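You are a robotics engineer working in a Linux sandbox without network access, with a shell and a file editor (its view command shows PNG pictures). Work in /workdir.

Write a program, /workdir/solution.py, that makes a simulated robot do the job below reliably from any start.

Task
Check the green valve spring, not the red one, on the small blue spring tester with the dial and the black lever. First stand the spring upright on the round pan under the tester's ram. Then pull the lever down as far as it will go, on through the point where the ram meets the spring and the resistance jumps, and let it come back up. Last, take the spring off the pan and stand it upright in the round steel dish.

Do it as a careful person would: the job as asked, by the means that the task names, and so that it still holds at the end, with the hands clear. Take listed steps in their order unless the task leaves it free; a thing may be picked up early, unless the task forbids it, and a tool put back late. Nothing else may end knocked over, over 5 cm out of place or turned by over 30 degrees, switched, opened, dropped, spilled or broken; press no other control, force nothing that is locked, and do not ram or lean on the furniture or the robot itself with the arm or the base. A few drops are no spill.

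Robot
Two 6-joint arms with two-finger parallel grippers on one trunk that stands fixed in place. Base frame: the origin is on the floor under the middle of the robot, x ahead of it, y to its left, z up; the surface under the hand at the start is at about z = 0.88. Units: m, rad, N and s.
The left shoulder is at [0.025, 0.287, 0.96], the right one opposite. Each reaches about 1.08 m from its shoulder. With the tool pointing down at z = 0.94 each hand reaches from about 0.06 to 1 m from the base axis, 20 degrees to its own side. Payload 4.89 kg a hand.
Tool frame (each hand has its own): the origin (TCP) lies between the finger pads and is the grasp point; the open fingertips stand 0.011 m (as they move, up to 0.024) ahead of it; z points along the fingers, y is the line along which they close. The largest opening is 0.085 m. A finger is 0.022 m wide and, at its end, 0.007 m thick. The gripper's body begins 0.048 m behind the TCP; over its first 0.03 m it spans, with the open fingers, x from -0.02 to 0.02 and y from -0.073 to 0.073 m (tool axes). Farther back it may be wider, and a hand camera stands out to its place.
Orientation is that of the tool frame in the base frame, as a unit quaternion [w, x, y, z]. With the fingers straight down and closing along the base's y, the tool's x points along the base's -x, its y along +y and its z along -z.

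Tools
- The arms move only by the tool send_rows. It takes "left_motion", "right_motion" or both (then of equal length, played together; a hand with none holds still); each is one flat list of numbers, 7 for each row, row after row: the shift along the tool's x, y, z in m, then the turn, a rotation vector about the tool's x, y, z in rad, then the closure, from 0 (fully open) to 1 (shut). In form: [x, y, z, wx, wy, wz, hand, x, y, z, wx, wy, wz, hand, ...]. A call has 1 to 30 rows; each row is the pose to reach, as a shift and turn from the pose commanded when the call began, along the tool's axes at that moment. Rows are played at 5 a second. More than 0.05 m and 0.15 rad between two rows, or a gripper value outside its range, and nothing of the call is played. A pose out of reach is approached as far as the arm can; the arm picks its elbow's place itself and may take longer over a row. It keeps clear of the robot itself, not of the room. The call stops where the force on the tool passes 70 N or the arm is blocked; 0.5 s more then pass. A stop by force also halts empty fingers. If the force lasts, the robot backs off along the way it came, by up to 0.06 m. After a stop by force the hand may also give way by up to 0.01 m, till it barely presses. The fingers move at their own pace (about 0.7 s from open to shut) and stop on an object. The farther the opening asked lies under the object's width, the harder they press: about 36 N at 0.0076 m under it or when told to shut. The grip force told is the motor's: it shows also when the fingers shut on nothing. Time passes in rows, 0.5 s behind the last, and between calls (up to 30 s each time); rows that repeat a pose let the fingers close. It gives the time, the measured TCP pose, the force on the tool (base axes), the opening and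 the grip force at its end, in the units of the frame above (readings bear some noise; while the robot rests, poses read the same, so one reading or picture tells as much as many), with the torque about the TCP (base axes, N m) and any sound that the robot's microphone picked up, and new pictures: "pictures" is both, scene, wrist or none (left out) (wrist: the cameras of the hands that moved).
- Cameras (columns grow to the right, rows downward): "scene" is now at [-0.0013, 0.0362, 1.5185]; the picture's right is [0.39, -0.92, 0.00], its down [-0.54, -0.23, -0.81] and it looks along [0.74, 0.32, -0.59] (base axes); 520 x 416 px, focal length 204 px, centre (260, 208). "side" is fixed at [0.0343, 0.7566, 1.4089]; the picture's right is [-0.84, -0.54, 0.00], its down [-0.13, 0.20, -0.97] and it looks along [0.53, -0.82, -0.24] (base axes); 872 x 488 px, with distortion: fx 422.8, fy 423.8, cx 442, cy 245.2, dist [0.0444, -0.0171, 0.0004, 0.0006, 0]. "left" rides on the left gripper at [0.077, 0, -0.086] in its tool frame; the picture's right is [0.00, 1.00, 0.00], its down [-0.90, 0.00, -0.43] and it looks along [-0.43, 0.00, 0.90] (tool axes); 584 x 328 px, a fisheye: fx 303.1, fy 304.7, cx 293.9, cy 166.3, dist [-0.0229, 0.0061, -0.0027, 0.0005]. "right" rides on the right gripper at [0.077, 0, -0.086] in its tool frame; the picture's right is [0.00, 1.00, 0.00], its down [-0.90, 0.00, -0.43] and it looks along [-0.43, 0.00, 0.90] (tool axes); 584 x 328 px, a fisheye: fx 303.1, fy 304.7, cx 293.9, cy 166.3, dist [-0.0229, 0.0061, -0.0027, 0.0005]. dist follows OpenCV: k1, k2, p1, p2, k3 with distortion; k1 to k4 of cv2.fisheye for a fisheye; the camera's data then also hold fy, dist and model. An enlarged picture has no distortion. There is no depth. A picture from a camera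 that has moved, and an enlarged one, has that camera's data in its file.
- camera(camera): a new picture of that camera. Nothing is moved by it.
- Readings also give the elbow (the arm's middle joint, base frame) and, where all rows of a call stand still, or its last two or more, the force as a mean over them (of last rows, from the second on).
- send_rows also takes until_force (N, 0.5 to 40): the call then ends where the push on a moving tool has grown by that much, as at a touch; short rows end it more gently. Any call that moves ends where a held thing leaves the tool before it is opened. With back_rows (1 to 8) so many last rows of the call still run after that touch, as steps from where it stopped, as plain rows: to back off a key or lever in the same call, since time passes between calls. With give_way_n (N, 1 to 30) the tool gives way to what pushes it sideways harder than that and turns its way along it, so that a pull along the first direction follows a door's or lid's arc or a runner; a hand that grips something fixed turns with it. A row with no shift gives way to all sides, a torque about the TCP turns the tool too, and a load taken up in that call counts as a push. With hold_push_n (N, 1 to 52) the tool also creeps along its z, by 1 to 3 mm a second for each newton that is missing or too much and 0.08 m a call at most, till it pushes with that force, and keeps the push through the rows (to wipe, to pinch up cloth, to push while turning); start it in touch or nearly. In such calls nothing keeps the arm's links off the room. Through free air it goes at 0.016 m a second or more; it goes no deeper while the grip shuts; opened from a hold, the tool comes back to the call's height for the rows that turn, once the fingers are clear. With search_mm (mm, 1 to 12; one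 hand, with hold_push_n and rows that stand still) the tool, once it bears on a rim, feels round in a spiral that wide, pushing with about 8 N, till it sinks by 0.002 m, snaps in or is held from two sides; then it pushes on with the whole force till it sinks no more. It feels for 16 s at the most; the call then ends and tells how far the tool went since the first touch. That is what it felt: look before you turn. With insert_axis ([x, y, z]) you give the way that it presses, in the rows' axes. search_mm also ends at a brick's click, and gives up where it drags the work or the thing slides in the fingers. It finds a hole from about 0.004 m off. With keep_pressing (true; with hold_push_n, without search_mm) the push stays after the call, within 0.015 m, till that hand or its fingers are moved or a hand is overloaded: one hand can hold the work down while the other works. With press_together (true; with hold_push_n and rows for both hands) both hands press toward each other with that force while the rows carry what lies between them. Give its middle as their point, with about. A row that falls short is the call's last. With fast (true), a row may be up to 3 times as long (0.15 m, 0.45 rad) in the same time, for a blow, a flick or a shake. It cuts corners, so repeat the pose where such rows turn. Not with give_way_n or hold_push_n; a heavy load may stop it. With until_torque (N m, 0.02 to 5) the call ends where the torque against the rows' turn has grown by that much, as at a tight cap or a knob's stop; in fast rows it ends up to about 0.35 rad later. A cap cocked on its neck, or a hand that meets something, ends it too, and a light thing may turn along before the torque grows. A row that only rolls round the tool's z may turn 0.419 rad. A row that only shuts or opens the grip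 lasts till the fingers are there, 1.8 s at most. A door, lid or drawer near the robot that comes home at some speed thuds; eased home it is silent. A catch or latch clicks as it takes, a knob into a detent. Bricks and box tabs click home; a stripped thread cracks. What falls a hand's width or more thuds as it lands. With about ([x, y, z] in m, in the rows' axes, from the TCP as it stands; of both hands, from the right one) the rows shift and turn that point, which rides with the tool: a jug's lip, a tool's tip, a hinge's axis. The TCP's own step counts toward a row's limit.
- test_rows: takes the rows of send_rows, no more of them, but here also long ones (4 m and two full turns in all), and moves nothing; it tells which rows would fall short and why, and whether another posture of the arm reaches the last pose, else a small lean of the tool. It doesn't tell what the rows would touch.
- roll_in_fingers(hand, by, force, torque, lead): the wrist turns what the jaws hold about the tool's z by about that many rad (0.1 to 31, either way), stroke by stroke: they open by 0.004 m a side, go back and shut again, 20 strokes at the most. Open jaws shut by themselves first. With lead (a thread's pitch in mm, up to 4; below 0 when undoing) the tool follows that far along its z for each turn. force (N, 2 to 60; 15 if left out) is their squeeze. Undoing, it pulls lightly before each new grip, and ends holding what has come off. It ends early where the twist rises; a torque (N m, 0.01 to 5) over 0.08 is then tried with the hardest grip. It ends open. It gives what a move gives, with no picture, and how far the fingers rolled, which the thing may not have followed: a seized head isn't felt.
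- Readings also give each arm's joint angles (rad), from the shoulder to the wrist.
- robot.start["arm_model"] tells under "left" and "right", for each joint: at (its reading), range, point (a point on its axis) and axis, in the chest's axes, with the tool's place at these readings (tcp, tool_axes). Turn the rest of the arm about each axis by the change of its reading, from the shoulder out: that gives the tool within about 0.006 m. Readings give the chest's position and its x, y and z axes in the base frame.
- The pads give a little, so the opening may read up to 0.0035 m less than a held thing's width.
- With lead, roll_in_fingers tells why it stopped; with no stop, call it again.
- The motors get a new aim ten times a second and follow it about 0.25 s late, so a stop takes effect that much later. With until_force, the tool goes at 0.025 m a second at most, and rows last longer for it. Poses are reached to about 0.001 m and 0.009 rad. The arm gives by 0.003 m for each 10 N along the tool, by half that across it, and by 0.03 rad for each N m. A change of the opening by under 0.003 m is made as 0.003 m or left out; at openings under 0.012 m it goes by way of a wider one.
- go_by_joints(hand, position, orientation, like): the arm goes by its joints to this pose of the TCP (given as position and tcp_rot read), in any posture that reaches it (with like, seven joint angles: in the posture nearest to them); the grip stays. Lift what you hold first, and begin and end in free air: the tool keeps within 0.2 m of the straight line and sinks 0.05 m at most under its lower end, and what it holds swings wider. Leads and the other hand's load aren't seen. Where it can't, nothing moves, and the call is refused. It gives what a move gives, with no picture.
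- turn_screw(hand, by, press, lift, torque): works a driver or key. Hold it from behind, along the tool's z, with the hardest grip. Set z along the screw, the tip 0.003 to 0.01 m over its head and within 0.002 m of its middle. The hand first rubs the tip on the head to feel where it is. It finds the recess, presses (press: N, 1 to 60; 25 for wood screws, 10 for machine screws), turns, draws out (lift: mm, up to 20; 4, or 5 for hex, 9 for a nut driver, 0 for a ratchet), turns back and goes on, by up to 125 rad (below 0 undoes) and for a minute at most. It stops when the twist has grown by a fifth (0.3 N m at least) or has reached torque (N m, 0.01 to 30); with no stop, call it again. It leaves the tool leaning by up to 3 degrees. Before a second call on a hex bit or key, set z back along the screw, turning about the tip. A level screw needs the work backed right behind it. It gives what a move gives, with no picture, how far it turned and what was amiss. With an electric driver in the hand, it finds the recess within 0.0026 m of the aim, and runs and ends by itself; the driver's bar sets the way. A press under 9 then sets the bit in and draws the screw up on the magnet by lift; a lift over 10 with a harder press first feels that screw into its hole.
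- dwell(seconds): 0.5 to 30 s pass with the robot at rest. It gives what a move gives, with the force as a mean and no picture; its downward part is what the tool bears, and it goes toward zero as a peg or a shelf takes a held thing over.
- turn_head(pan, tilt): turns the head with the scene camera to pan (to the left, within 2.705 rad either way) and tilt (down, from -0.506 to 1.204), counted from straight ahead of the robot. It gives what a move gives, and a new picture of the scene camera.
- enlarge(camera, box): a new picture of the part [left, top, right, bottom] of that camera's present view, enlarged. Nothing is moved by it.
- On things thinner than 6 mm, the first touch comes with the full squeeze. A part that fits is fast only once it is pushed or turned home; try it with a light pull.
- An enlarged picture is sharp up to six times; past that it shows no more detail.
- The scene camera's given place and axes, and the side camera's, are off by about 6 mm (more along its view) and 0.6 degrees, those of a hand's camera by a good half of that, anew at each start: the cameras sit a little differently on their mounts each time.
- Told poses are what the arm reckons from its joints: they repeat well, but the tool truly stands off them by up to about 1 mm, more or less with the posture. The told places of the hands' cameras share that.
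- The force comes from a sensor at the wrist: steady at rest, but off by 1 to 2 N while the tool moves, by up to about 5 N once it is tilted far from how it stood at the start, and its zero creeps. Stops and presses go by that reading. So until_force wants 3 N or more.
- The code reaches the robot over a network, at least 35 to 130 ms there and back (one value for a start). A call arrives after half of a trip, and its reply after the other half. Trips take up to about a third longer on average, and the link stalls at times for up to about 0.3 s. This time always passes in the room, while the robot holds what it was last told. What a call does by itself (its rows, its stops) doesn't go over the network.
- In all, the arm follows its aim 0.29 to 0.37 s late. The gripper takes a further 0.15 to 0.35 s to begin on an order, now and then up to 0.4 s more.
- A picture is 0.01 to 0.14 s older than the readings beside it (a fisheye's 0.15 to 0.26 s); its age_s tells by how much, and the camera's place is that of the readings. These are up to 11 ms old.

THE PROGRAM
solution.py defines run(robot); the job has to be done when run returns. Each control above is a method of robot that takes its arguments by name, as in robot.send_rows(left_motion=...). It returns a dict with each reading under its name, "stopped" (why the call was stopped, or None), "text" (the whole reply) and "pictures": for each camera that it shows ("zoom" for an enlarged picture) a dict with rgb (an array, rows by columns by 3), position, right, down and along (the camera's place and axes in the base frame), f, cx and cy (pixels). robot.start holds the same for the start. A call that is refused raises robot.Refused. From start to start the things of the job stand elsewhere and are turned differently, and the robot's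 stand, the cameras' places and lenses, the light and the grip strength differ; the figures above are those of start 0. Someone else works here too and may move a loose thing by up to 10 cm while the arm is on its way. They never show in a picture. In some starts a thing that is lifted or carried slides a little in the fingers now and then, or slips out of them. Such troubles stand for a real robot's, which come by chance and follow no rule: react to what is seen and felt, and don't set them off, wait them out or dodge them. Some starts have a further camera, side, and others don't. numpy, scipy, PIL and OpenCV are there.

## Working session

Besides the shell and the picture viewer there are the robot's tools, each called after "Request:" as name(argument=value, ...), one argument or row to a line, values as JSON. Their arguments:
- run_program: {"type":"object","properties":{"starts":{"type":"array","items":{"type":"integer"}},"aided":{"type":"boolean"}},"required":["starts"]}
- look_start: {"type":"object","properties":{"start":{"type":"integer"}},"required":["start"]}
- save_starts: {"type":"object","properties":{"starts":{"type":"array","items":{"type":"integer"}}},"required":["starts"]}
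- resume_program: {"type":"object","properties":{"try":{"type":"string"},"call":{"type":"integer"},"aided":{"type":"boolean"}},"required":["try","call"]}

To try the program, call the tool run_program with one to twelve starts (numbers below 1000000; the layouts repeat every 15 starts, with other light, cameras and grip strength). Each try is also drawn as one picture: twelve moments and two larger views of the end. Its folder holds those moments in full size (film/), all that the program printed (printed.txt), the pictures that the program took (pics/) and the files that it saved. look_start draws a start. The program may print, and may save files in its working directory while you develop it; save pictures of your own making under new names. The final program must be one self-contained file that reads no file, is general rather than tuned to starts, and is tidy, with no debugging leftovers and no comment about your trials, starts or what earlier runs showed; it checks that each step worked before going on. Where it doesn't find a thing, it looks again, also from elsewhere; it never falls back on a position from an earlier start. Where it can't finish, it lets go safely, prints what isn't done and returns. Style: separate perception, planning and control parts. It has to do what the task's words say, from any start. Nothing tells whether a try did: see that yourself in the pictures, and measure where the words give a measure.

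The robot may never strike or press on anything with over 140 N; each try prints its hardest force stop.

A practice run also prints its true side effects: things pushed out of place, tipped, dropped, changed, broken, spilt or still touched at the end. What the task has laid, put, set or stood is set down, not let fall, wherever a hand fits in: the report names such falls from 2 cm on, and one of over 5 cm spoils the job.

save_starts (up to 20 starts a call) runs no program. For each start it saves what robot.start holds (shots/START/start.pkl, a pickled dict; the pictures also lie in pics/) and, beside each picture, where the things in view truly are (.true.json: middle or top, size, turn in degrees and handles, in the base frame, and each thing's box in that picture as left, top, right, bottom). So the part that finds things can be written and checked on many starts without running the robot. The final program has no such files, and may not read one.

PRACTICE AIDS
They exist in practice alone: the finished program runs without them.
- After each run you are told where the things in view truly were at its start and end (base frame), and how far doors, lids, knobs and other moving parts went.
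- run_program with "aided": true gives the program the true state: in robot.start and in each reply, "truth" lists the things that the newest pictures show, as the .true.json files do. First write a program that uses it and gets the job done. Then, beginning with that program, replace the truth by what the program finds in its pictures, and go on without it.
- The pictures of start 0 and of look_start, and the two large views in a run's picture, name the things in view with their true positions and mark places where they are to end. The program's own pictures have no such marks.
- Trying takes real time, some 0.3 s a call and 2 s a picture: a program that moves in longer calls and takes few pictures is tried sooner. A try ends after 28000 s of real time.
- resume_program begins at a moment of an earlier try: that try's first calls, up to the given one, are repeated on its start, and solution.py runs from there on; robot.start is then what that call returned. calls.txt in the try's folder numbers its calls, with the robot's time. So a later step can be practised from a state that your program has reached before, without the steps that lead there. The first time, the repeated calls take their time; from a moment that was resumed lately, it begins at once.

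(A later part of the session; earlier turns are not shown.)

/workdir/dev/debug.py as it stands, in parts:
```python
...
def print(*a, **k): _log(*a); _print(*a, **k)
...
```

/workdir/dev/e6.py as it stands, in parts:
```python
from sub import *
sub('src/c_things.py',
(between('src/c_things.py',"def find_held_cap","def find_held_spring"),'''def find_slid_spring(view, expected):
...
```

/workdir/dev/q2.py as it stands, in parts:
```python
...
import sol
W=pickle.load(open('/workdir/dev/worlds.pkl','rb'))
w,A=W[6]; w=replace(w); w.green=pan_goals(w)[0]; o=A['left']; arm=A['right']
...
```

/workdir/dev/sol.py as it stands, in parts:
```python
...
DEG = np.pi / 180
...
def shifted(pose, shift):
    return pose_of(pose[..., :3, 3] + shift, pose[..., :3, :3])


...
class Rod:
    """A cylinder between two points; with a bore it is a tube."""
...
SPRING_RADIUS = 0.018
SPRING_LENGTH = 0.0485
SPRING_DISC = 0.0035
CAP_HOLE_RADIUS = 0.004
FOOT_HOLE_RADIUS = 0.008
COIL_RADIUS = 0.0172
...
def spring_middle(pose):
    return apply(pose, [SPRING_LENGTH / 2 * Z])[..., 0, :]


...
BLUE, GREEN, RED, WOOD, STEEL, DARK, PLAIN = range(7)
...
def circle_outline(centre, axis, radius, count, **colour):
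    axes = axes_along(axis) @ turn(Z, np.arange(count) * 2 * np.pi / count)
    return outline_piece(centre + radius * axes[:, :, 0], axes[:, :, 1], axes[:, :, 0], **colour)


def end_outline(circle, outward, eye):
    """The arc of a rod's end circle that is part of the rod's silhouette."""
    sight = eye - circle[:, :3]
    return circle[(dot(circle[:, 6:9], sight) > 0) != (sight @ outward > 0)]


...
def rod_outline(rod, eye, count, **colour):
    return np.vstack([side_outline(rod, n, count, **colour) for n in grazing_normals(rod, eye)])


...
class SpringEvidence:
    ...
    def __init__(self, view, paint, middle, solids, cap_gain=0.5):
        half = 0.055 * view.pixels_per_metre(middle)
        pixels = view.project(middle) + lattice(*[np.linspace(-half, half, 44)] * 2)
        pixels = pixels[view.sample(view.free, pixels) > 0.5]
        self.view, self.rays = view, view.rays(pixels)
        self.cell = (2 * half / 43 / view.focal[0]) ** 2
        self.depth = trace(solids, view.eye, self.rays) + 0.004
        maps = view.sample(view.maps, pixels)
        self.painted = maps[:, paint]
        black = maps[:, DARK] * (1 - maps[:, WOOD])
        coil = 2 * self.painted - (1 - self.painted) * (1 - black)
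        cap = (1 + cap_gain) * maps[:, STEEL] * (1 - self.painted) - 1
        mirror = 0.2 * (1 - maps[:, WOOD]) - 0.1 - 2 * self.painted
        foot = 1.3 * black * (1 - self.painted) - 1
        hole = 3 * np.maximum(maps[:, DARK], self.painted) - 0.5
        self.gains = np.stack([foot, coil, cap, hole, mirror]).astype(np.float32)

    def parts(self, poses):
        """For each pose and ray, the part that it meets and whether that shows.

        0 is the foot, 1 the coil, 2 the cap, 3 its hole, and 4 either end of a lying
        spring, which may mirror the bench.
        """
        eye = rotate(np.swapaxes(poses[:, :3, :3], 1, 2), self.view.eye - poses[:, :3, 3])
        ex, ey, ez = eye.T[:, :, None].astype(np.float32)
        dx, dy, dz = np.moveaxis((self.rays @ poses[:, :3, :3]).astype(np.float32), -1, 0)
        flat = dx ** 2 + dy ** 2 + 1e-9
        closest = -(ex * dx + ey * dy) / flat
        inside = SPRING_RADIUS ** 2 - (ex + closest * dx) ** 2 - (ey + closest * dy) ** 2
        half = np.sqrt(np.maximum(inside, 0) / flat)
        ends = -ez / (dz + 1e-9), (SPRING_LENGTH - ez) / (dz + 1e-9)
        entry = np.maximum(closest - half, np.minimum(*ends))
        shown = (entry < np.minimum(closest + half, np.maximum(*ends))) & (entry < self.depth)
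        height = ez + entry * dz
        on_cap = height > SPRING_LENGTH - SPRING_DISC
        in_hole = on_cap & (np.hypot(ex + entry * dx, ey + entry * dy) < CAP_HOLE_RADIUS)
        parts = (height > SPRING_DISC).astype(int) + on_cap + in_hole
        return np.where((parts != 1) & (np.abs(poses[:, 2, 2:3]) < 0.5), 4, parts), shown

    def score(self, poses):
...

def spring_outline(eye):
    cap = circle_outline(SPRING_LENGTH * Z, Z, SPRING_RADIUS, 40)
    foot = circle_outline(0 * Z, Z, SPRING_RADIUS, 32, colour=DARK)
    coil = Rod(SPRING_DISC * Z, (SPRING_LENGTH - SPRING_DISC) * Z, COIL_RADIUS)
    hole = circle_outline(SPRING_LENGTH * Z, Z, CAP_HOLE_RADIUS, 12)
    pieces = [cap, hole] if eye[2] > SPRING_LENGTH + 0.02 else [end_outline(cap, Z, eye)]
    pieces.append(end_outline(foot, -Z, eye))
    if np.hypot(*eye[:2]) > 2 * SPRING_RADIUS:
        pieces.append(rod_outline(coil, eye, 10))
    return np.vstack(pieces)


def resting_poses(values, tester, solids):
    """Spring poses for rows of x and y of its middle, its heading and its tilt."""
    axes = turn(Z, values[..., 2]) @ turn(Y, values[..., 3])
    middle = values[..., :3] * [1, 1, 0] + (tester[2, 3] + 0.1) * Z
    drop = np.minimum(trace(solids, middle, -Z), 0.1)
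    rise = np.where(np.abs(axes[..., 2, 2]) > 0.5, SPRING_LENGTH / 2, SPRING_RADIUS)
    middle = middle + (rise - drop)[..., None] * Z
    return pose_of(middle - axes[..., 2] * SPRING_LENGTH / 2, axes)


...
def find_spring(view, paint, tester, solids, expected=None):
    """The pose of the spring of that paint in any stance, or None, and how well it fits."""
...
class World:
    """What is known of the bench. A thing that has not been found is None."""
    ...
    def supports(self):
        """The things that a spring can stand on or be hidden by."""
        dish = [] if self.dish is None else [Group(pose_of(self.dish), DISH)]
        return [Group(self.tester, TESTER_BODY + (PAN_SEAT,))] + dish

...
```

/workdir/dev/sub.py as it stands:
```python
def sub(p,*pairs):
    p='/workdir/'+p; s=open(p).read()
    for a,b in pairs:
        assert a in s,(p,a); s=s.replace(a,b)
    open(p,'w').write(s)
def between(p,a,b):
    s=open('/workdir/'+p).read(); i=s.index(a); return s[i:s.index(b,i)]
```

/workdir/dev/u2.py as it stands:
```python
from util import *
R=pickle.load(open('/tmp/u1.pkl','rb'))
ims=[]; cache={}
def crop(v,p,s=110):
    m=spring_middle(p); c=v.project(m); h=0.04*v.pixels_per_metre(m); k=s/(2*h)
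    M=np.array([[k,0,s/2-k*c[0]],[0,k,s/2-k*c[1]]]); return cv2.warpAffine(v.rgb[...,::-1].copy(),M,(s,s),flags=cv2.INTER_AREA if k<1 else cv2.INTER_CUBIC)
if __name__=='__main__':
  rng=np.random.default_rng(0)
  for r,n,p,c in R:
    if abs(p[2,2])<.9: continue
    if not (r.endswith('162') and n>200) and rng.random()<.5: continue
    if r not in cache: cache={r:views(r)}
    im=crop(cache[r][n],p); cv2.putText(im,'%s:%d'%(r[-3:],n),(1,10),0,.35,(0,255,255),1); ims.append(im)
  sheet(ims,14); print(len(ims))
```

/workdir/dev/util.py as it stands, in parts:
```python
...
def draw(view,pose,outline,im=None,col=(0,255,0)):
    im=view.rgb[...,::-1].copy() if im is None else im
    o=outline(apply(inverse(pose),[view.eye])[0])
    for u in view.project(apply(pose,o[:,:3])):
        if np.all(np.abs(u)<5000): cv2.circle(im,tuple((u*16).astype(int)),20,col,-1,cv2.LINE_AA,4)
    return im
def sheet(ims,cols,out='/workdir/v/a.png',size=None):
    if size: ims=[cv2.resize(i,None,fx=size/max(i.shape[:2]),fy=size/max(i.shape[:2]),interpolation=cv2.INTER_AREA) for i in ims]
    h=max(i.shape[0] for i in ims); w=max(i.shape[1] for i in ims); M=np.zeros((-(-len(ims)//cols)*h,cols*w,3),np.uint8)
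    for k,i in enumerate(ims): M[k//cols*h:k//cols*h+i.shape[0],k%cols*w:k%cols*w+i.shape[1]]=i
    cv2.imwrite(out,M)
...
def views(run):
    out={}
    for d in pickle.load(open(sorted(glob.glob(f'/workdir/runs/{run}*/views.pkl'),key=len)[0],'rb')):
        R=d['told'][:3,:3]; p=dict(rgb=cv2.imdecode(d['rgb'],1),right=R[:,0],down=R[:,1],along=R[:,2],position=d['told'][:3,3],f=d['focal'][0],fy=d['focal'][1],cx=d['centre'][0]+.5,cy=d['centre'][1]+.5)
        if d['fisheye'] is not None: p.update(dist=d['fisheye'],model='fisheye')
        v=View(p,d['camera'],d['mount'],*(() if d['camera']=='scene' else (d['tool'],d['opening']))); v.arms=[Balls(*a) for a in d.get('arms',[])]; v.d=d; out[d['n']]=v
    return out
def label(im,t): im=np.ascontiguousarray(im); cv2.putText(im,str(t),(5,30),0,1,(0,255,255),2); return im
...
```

View /workdir/v/a.png

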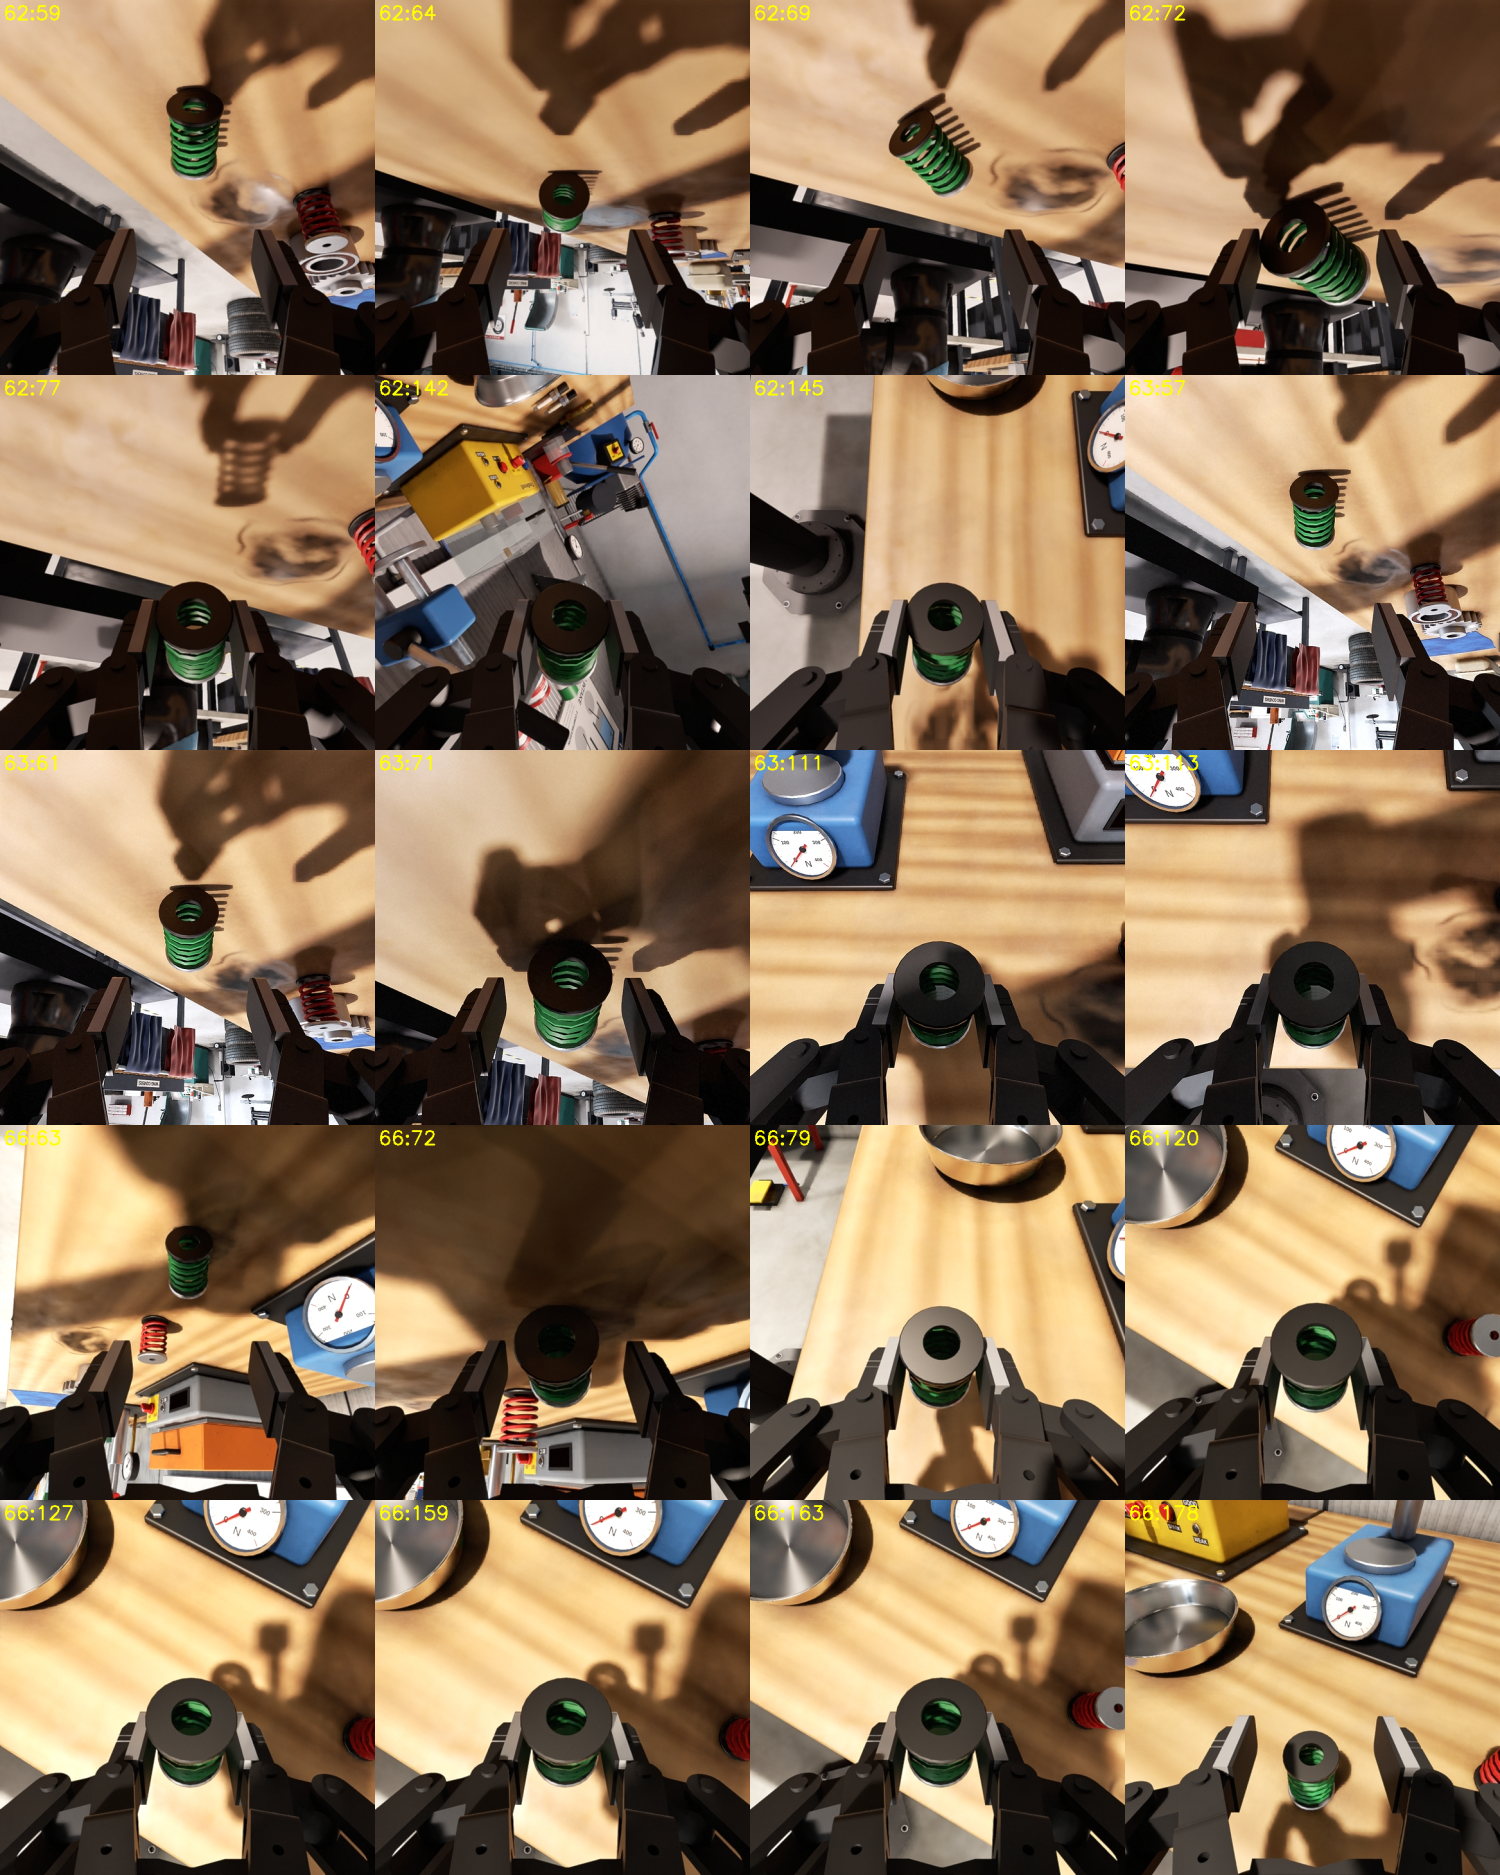

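```bash
cd /workdir; cp dev/sol.py dev/sol_old.py; cat > /tmp/e.py <<'E'
import sys; sys.path.insert(0,'/workdir/dev')
from sub import *
sub('src/c_things.py',
('''        self.gains = np.stack([foot, coil, cap, hole, mirror]).astype(np.float32)
''','''        sole = np.maximum(cap, foot)
        self.gains = np.float32([foot, coil, cap, hole, sole, mirror, np.maximum(mirror, coil)])
'''),
('''        0 is the foot, 1 the coil, 2 the cap, 3 its hole, and 4 either end of a lying
        spring, which may mirror the bench.
''','''        0 is the foot's rim, 1 the coil, 2 the cap, 3 its hole and 4 the foot's sole. 5 is
        either end of a lying spring, which may mirror the bench, and 6 that end's middle.
'''),
('''        on_cap = height > SPRING_LENGTH - SPRING_DISC
        in_hole = on_cap & (np.hypot(ex + entry * dx, ey + entry * dy) < CAP_HOLE_RADIUS)
        parts = (height > SPRING_DISC).astype(int) + on_cap + in_hole
        return np.where((parts != 1) & (np.abs(poses[:, 2, 2:3]) < 0.5), 4, parts), shown
''','''        across = np.hypot(ex + entry * dx, ey + entry * dy)
        on_cap, on_foot = height > SPRING_LENGTH - SPRING_DISC, height < SPRING_DISC
        lying, central = np.abs(poses[:, 2, 2:3]) < 0.5, across < FOOT_HOLE_RADIUS
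        parts = np.select([(on_cap | on_foot) & lying, on_cap, on_foot & ~central],
                          [5 + central, 2 + (across < CAP_HOLE_RADIUS), 4 * (height < 1e-4)], 1)
        return parts, shown
'''),
(between('src/c_things.py','def spring_outline','def resting_poses'),'''def spring_outline(eye):
    cap = circle_outline(SPRING_LENGTH * Z, Z, SPRING_RADIUS, 40)
    foot = circle_outline(0 * Z, Z, SPRING_RADIUS, 32, colour=DARK)
    coil = Rod(SPRING_DISC * Z, (SPRING_LENGTH - SPRING_DISC) * Z, COIL_RADIUS)
    pieces = [end_outline(cap, Z, eye), end_outline(foot, -Z, eye)]
    if eye[2] > SPRING_LENGTH + 0.02:
        pieces[0] = np.vstack([cap, circle_outline(SPRING_LENGTH * Z, Z, CAP_HOLE_RADIUS, 12)])
    if eye[2] < -0.02:
        pieces[1] = np.vstack([circle_outline(0 * Z, Z, radius, 26)
                               for radius in (SPRING_RADIUS, FOOT_HOLE_RADIUS)])
    if np.hypot(*eye[:2]) > 2 * SPRING_RADIUS:
        pieces.append(rod_outline(coil, eye, 10))
    return np.vstack(pieces)


'''))
E
python /tmp/e.py; ./build.sh; cd dev; cat > u5.py <<'E'
from util import *
from u2 import crop
import sol_old
from multiprocessing import Pool
def one(a):
    r,ns=a; V=views(r); out=[]; prev=None; prevo=None
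    for n in ns:
        v=V[n]; w=World(v.d['tester'],dish=v.d['dish'])
        p,q=find_spring(v,GREEN,w.tester,w.supports(),prev); po,qo=sol_old.find_spring(v,GREEN,w.tester,w.supports(),prevo)
        f=lambda p,q:'-' if p is None else '%s head %4.0f up %2.0f q %.2f'%(spring_middle(p).round(3)[:2],np.arctan2(p[1,2],p[0,2])/DEG,p[2,2],q)
        out.append('%s #%d  new %s | old %s'%(r[-3:],n,f(p,q),f(po,qo)))
        prev=prev if p is None else p; prevo=prevo if po is None else po
    return out
S=[('032_start162',[52,54,59,61,64,67,69,72]),('032_start162',[106,111,116,118,121,123,125,128,130,133]),('032_start162',[159,164,169]),
('032_start163',[49,52,57,59,61,64,66,68,71]),('032_start163',[92,96,99,101,103,106]),('032_start163',[127,130,134,136,138,141]),('032_start164',[51,54,59,62,65,66,71,76,78,81]),('032_start166',[51,56,61,63,65,67,69,72]),('032_start166',[178,180]),
('031_start162',[164,166,170,172,174,177,179,182,191,193,196]),('031_start162',[205,208,210,213]),('031_start162',[230,235,277,280,282]),('031_start171',[114,116,120,122,125,130])]
for o in Pool(2).map(one,S,1): print('\n'.join(o)+'\n')
E
python u5.py
```

```text
162 #52  new [ 0.534 -0.233] head -119 up  0 q 0.76 | old [ 0.535 -0.233] head -119 up  0 q 0.80
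162 #54  new [ 0.533 -0.232] head -121 up  0 q 0.63 | old [ 0.534 -0.232] head -120 up  0 q 0.61
162 #59  new [ 0.537 -0.227] head -123 up  0 q 0.70 | old [ 0.543 -0.232] head -157 up  0 q 0.42
162 #61  new [ 0.538 -0.229] head -120 up  0 q 0.86 | old [ 0.539 -0.227] head -119 up  0 q 0.69
162 #64  new [ 0.547 -0.232] head -153 up  0 q 0.50 | old [ 0.547 -0.232] head -154 up  0 q 0.45
162 #67  new [ 0.537 -0.228] head -122 up  0 q 0.83 | old [ 0.538 -0.227] head   62 up -0 q 0.61
162 #69  new [ 0.537 -0.228] head -123 up  0 q 0.62 | old [ 0.538 -0.226] head   60 up -0 q 0.60
162 #72  new - | old -

162 #106  new [ 0.553 -0.223] head  119 up  0 q 0.78 | old [ 0.553 -0.223] head  119 up  0 q 0.78
162 #111  new [ 0.552 -0.225] head  121 up  0 q 0.69 | old [ 0.552 -0.225] head  121 up  0 q 0.69
162 #116  new [ 0.557 -0.23 ] head  119 up  0 q 0.92 | old [ 0.555 -0.228] head  121 up  0 q 0.84
162 #118  new [ 0.557 -0.231] head  121 up  0 q 0.73 | old [ 0.566 -0.225] head  156 up  0 q 0.43
162 #121  new [ 0.559 -0.227] head  117 up  0 q 0.91 | old [ 0.559 -0.228] head  118 up  0 q 0.82
162 #123  new [ 0.557 -0.231] head  119 up  0 q 0.91 | old [ 0.558 -0.232] head  121 up  0 q 0.73
162 #125  new [ 0.557 -0.231] head  120 up  0 q 0.77 | old [ 0.566 -0.225] head  155 up  0 q 0.39
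162 #128  new [ 0.558 -0.228] head  117 up  0 q 0.92 | old [ 0.559 -0.228] head  117 up  0 q 0.78
162 #130  new [ 0.558 -0.228] head  118 up  0 q 0.93 | old [ 0.559 -0.229] head  118 up  0 q 0.79
162 #133  new [ 0.561 -0.224] head  129 up  0 q 0.73 | old [ 0.56  -0.225] head  127 up  0 q 0.62

162 #159  new [ 0.517 -0.239] head   89 up  0 q 0.80 | old [ 0.517 -0.241] head  -90 up -0 q 0.84
162 #164  new [ 0.515 -0.238] head   92 up  0 q 0.66 | old [ 0.515 -0.238] head   92 up  0 q 0.66
162 #169  new [ 0.515 -0.238] head   90 up  0 q 0.93 | old [ 0.517 -0.241] head  -90 up -0 q 0.82

163 #49  new [ 0.534 -0.215] head -121 up  0 q 0.58 | old [ 0.534 -0.215] head -121 up  0 q 0.58
163 #52  new [ 0.534 -0.212] head -121 up  0 q 0.68 | old [ 0.534 -0.212] head -121 up  0 q 0.68
163 #57  new [ 0.539 -0.205] head -120 up  0 q 0.85 | old [ 0.54  -0.203] head -120 up  0 q 0.68
163 #59  new [ 0.539 -0.204] head -121 up  0 q 0.80 | old [ 0.54  -0.203] head -121 up  0 q 0.67
163 #61  new [ 0.539 -0.203] head -121 up  0 q 0.52 | old [ 0.531 -0.198] head  -87 up  0 q 0.41
163 #64  new [ 0.536 -0.206] head -119 up  0 q 0.71 | old [ 0.537 -0.204] head -118 up  0 q 0.58
163 #66  new [ 0.538 -0.206] head -122 up  0 q 0.92 | old [ 0.539 -0.204] head   59 up -0 q 0.64
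163 #68  new [ 0.538 -0.206] head -120 up  0 q 0.73 | old [ 0.538 -0.204] head -121 up  0 q 0.50
163 #71  new [ 0.541 -0.202] head -118 up  0 q 0.61 | old [ 0.55  -0.206] head -154 up  0 q 0.64

163 #92  new [ 0.557 -0.191] head    0 up -1 q 0.76 | old [ 0.557 -0.191] head    0 up -1 q 0.76
163 #96  new [ 0.557 -0.191] head    0 up -1 q 0.92 | old [ 0.557 -0.191] head   -0 up -1 q 0.80
163 #99  new [ 0.557 -0.191] head   -0 up -1 q 0.91 | old [ 0.557 -0.191] head    0 up -1 q 0.83
163 #101  new [ 0.556 -0.19 ] head    0 up -1 q 1.00 | old [ 0.557 -0.19 ] head    0 up -1 q 0.91
163 #103  new [ 0.557 -0.191] head    0 up -1 q 1.00 | old [ 0.557 -0.191] head   -0 up -1 q 0.89
163 #106  new [ 0.557 -0.191] head    0 up -1 q 0.99 | old -

163 #127  new [ 0.552 -0.194] head   59 up  0 q 0.87 | old [ 0.559 -0.197] head   94 up  0 q 0.46
163 #130  new [ 0.55  -0.192] head   63 up  0 q 0.55 | old [ 0.553 -0.19 ] head   92 up  0 q 0.36
163 #134  new [ 0.554 -0.187] head   58 up  0 q 0.61 | old [ 0.554 -0.187] head   58 up  0 q 0.61
163 #136  new [ 0.556 -0.186] head   60 up  0 q 0.77 | old [ 0.556 -0.186] head   60 up  0 q 0.77
163 #138  new [ 0.556 -0.186] head   60 up  0 q 0.80 | old [ 0.556 -0.186] head   60 up  0 q 0.80
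163 #141  new - | old -

164 #51  new [ 0.554 -0.177] head -119 up  0 q 0.65 | old [ 0.554 -0.177] head -119 up  0 q 0.65
164 #54  new [ 0.556 -0.176] head -120 up  0 q 0.63 | old [ 0.556 -0.176] head -120 up  0 q 0.63
164 #59  new [ 0.559 -0.17 ] head -121 up  0 q 0.93 | old [ 0.561 -0.168] head   58 up -0 q 0.78
164 #62  new [ 0.556 -0.177] head -120 up  0 q 0.65 | old [ 0.556 -0.177] head -120 up  0 q 0.65
164 #65  new [ 0.56  -0.171] head -121 up  0 q 0.64 | old [ 0.568 -0.177] head -158 up  0 q 0.37
164 #66  new [ 0.56  -0.171] head -120 up  0 q 0.75 | old [ 0.567 -0.178] head -160 up  0 q 0.41
164 #71  new [ 0.555 -0.174] head -119 up  0 q 0.55 | old [ 0.555 -0.174] head -119 up  0 q 0.55
164 #76  new [ 0.556 -0.178] head -119 up  0 q 0.72 | old [ 0.556 -0.178] head -119 up  0 q 0.72
164 #78  new [ 0.555 -0.177] head -118 up  0 q 0.73 | old [ 0.555 -0.177] head -118 up  0 q 0.73
164 #81  new [ 0.554 -0.178] head -118 up  0 q 0.67 | old [ 0.554 -0.178] head -118 up  0 q 0.67

166 #51  new [ 0.561 -0.094] head  -60 up  0 q 0.77 | old [ 0.561 -0.094] head  -60 up  0 q 0.77
166 #56  new [ 0.558 -0.095] head  -61 up  0 q 0.53 | old [ 0.558 -0.095] head  -61 up  0 q 0.53
166 #61  new [ 0.555 -0.085] head  -60 up  0 q 0.83 | old [ 0.554 -0.082] head  -59 up  0 q 0.51
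166 #63  new [ 0.555 -0.085] head  -60 up  0 q 0.89 | old [ 0.56  -0.079] head  -94 up  0 q 0.40
166 #65  new [ 0.558 -0.085] head  -58 up  0 q 0.84 | old [ 0.556 -0.082] head  -61 up  0 q 0.64
166 #67  new [ 0.556 -0.085] head  -58 up  0 q 0.87 | old [ 0.563 -0.08 ] head  -97 up  0 q 0.44
166 #69  new [ 0.556 -0.084] head  -58 up  0 q 0.67 | old [ 0.563 -0.077] head  -95 up  0 q 0.39
166 #72  new - | old -

166 #178  new [ 0.515 -0.104] head   -0 up -1 q 0.79 | old [ 0.515 -0.104] head   -0 up -1 q 0.79
166 #180  new [ 0.514 -0.104] head   -0 up -1 q 1.00 | old [ 0.514 -0.104] head    0 up -1 q 0.75

162 #164  new [ 0.675 -0.227] head  -54 up  0 q 0.62 | old [ 0.674 -0.224] head  -55 up  0 q 0.60
162 #166  new [ 0.677 -0.23 ] head  -61 up  0 q 0.59 | old [ 0.677 -0.231] head  -61 up  0 q 0.42
162 #170  new [ 0.683 -0.228] head  -61 up  0 q 0.54 | old [ 0.683 -0.228] head  -61 up  0 q 0.54
162 #172  new [ 0.683 -0.228] head  -60 up  0 q 0.62 | old [ 0.683 -0.228] head  -60 up  0 q 0.62
162 #174  new [ 0.676 -0.231] head  -47 up  0 q 0.62 | old [ 0.676 -0.231] head  -47 up  0 q 0.62
162 #177  new [ 0.679 -0.233] head  -53 up  0 q 0.68 | old [ 0.679 -0.233] head  -53 up  0 q 0.68
162 #179  new [ 0.677 -0.232] head  -46 up  0 q 0.76 | old [ 0.677 -0.232] head  -46 up  0 q 0.76
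162 #182  new [ 0.672 -0.231] head  -27 up  0 q 0.39 | old [ 0.672 -0.231] head  -27 up  0 q 0.39
162 #191  new [ 0.679 -0.232] head  -53 up  0 q 0.65 | old [ 0.679 -0.232] head  -53 up  0 q 0.65
162 #193  new [ 0.678 -0.232] head  -55 up  0 q 0.75 | old [ 0.678 -0.232] head  -55 up  0 q 0.75
162 #196  new [ 0.675 -0.234] head  -47 up  0 q 0.67 | old [ 0.675 -0.234] head  -47 up  0 q 0.67

162 #205  new [ 0.511 -0.113] head    0 up  1 q 0.88 | old [ 0.511 -0.113] head    0 up  1 q 0.88
162 #208  new [ 0.512 -0.113] head    0 up -1 q 0.70 | old [ 0.512 -0.113] head    0 up -1 q 0.70
162 #210  new [ 0.512 -0.113] head    0 up -1 q 0.92 | old [ 0.512 -0.112] head   -0 up -1 q 0.79
162 #213  new [ 0.512 -0.112] head   -0 up -1 q 0.95 | old [ 0.512 -0.112] head   -0 up -1 q 0.76

162 #230  new [ 0.741 -0.064] head   17 up  0 q 0.40 | old [ 0.741 -0.064] head   17 up  0 q 0.45
162 #235  new [ 0.756 -0.052] head    0 up  1 q 0.88 | old [ 0.756 -0.052] head    0 up  1 q 0.88
162 #277  new [ 0.756 -0.052] head    0 up  1 q 0.77 | old [ 0.756 -0.052] head    0 up  1 q 0.76
162 #280  new [ 0.753 -0.053] head   -0 up -1 q 0.73 | old [ 0.753 -0.053] head   -0 up -1 q 0.74
162 #282  new [ 0.754 -0.052] head   -0 up -1 q 0.93 | old [ 0.755 -0.051] head   -0 up -1 q 0.97

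171 #114  new [ 0.374 -0.627] head   15 up  0 q 0.60 | old [ 0.374 -0.627] head   15 up  0 q 0.60
171 #116  new [ 0.374 -0.63 ] head -171 up  0 q 0.55 | old [ 0.374 -0.63 ] head -171 up  0 q 0.55
171 #120  new [ 0.373 -0.634] head -171 up  0 q 0.56 | old [ 0.373 -0.634] head -171 up  0 q 0.56
171 #122  new [ 0.373 -0.631] head -171 up  0 q 0.58 | old [ 0.373 -0.631] head -171 up  0 q 0.58
171 #125  new [ 0.376 -0.648] head -150 up  0 q 0.61 | old [ 0.374 -0.661] head -159 up  0 q 0.33
171 #130  new [ 0.37  -0.619] head -161 up  0 q 0.48 | old [ 0.37  -0.619] head -161 up  0 q 0.48
```

```bash
cd /workdir/dev; cat > u6.py <<'E'
from util import *
from u2 import crop
ims=[]
for a in sys.argv[1:]:
    r,ns=a.split(':'); V=views(r); prev=None
    for n in map(int,ns.split(',')):
        v=V[n]; w=World(v.d['tester'],dish=v.d['dish'])
        p,q=find_spring(v,GREEN,w.tester,w.supports(),prev); prev=prev if p is None else p
        raw=v.rgb; v.maps; v.tone
        a=crop(v,prev,250); v.rgb=draw(v,prev,spring_outline,col=(255,0,255))[...,::-1]; b=crop(v,prev,250); v.rgb=raw
        ims.append(label(np.vstack([(255*(a/255.)**.6).astype(np.uint8),b]),'%d%s'%(n,'-'*(p is None))))
sheet(ims,6)
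E
python u6.py 031_start162:166,170,174,179,182,196 031_start171:116,120,122,125,130 032_start162:64 032_start162:69,72 032_start163:138,141 031_start162:230
```

```text
(no output)
```

View /workdir/v/a.png

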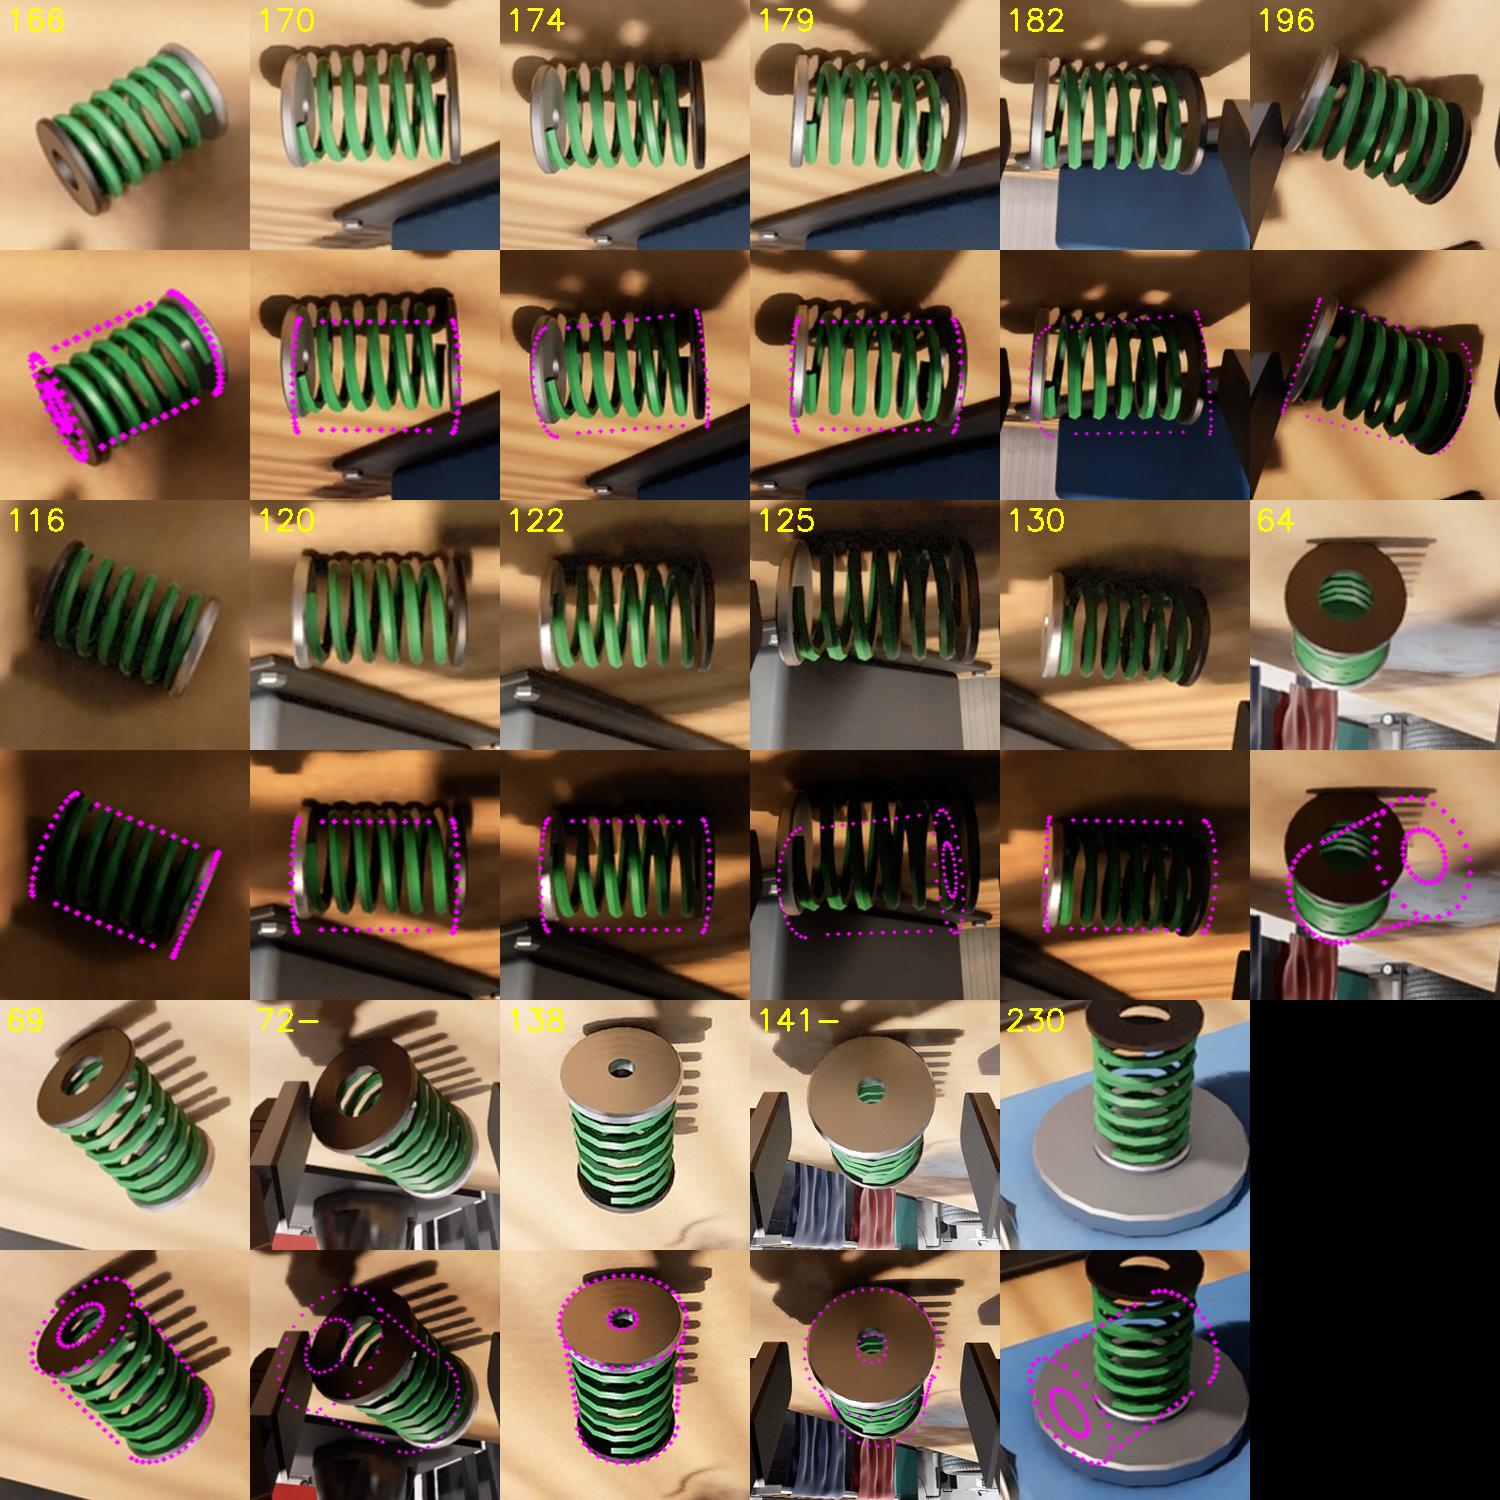

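```bash
cd /workdir/dev; cat > u7.py <<'E'
from util import *
import sol
from multiprocessing import Pool
S=[('032_start162',[52,54,59,61,64,67,69]),('032_start162',[106,111,116,118,121,123,125,128,130,133]),
('032_start163',[49,52,57,59,61,64,66,68,71]),('032_start163',[127,130,134,136,138,141]),('032_start164',[51,54,59,62,65,66,71,76,78,81]),('032_start166',[51,56,61,63,65,67,69]),
('031_start162',[164,166,170,172,174,177,179,182,191,193,196]),('031_start171',[114,116,120,122,125,130])]
def one(a):
    r,ns=a; V=views(r); out=[]
    for dz in (0,-.001,-.002,-.003,-.004):
        P=[];Q=[]; prev=None
        for n in ns:
            v=V[n]; T=shifted(v.d['tester'],dz*Z); w=World(T,dish=v.d['dish'])
            p,q=find_spring(v,GREEN,w.tester,w.supports(),prev)
            if p is not None: P.append(spring_middle(p)[:2]); Q.append(q); prev=p
        P=np.array(P); e=np.linalg.norm(P-np.median(P,0),axis=1)*1e3
        out.append('%s z%.4f dz %.0f n %d q %.2f err mean %.1f max %.1f'%(r[-3:],v.d['tester'][2,3],dz*1e3,len(P),np.mean(Q),e.mean(),e.max()))
    return out
for o in Pool(2).map(one,S,1): print('\n'.join(o)+'\n')
E
python u7.py
```

```text
162 z0.8814 dz 0 n 7 q 0.70 err mean 3.5 max 9.7
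162 z0.8814 dz -1 n 6 q 0.77 err mean 2.2 max 4.4
162 z0.8814 dz -2 n 6 q 0.83 err mean 1.8 max 2.7
162 z0.8814 dz -3 n 6 q 0.88 err mean 1.1 max 2.7
162 z0.8814 dz -4 n 6 q 0.89 err mean 0.9 max 1.7

162 z0.8814 dz 0 n 10 q 0.83 err mean 3.2 max 6.5
162 z0.8814 dz -1 n 10 q 0.84 err mean 2.4 max 4.9
162 z0.8814 dz -2 n 10 q 0.85 err mean 1.8 max 5.0
162 z0.8814 dz -3 n 10 q 0.88 err mean 1.3 max 5.2
162 z0.8814 dz -4 n 10 q 0.91 err mean 1.1 max 5.3

163 z0.8820 dz 0 n 9 q 0.71 err mean 3.4 max 9.5
163 z0.8820 dz -1 n 9 q 0.76 err mean 2.4 max 7.3
163 z0.8820 dz -2 n 9 q 0.82 err mean 1.9 max 5.7
163 z0.8820 dz -3 n 9 q 0.84 err mean 2.4 max 10.2
163 z0.8820 dz -4 n 9 q 0.90 err mean 1.0 max 2.7

163 z0.8820 dz 0 n 5 q 0.72 err mean 3.7 max 7.1
163 z0.8820 dz -1 n 5 q 0.75 err mean 2.8 max 5.6
163 z0.8820 dz -2 n 5 q 0.76 err mean 2.2 max 5.0
163 z0.8820 dz -3 n 5 q 0.80 err mean 1.7 max 3.7
163 z0.8820 dz -4 n 5 q 0.85 err mean 1.3 max 2.7

164 z0.8818 dz 0 n 10 q 0.69 err mean 3.2 max 7.2
164 z0.8818 dz -1 n 10 q 0.70 err mean 2.6 max 6.3
164 z0.8818 dz -2 n 10 q 0.72 err mean 1.9 max 4.7
164 z0.8818 dz -3 n 10 q 0.76 err mean 1.5 max 2.4
164 z0.8818 dz -4 n 10 q 0.80 err mean 1.1 max 2.2

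166 z0.8825 dz 0 n 7 q 0.77 err mean 3.5 max 9.7
166 z0.8825 dz -1 n 7 q 0.80 err mean 2.9 max 8.7
166 z0.8825 dz -2 n 7 q 0.81 err mean 2.1 max 6.1
166 z0.8825 dz -3 n 7 q 0.84 err mean 1.7 max 4.7
166 z0.8825 dz -4 n 7 q 0.84 err mean 1.1 max 2.8

162 z0.8823 dz 0 n 11 q 0.63 err mean 3.3 max 6.9
162 z0.8823 dz -1 n 11 q 0.68 err mean 2.6 max 4.6
162 z0.8823 dz -2 n 11 q 0.70 err mean 3.3 max 6.4
162 z0.8823 dz -3 n 11 q 0.69 err mean 3.1 max 9.2
162 z0.8823 dz -4 n 11 q 0.72 err mean 1.9 max 4.4

171 z0.8817 dz 0 n 6 q 0.56 err mean 6.4 max 17.6
171 z0.8817 dz -1 n 6 q 0.62 err mean 6.7 max 23.8
171 z0.8817 dz -2 n 6 q 0.63 err mean 6.2 max 21.4
171 z0.8817 dz -3 n 6 q 0.63 err mean 6.6 max 27.1
171 z0.8817 dz -4 n 6 q 0.67 err mean 2.5 max 8.2
```

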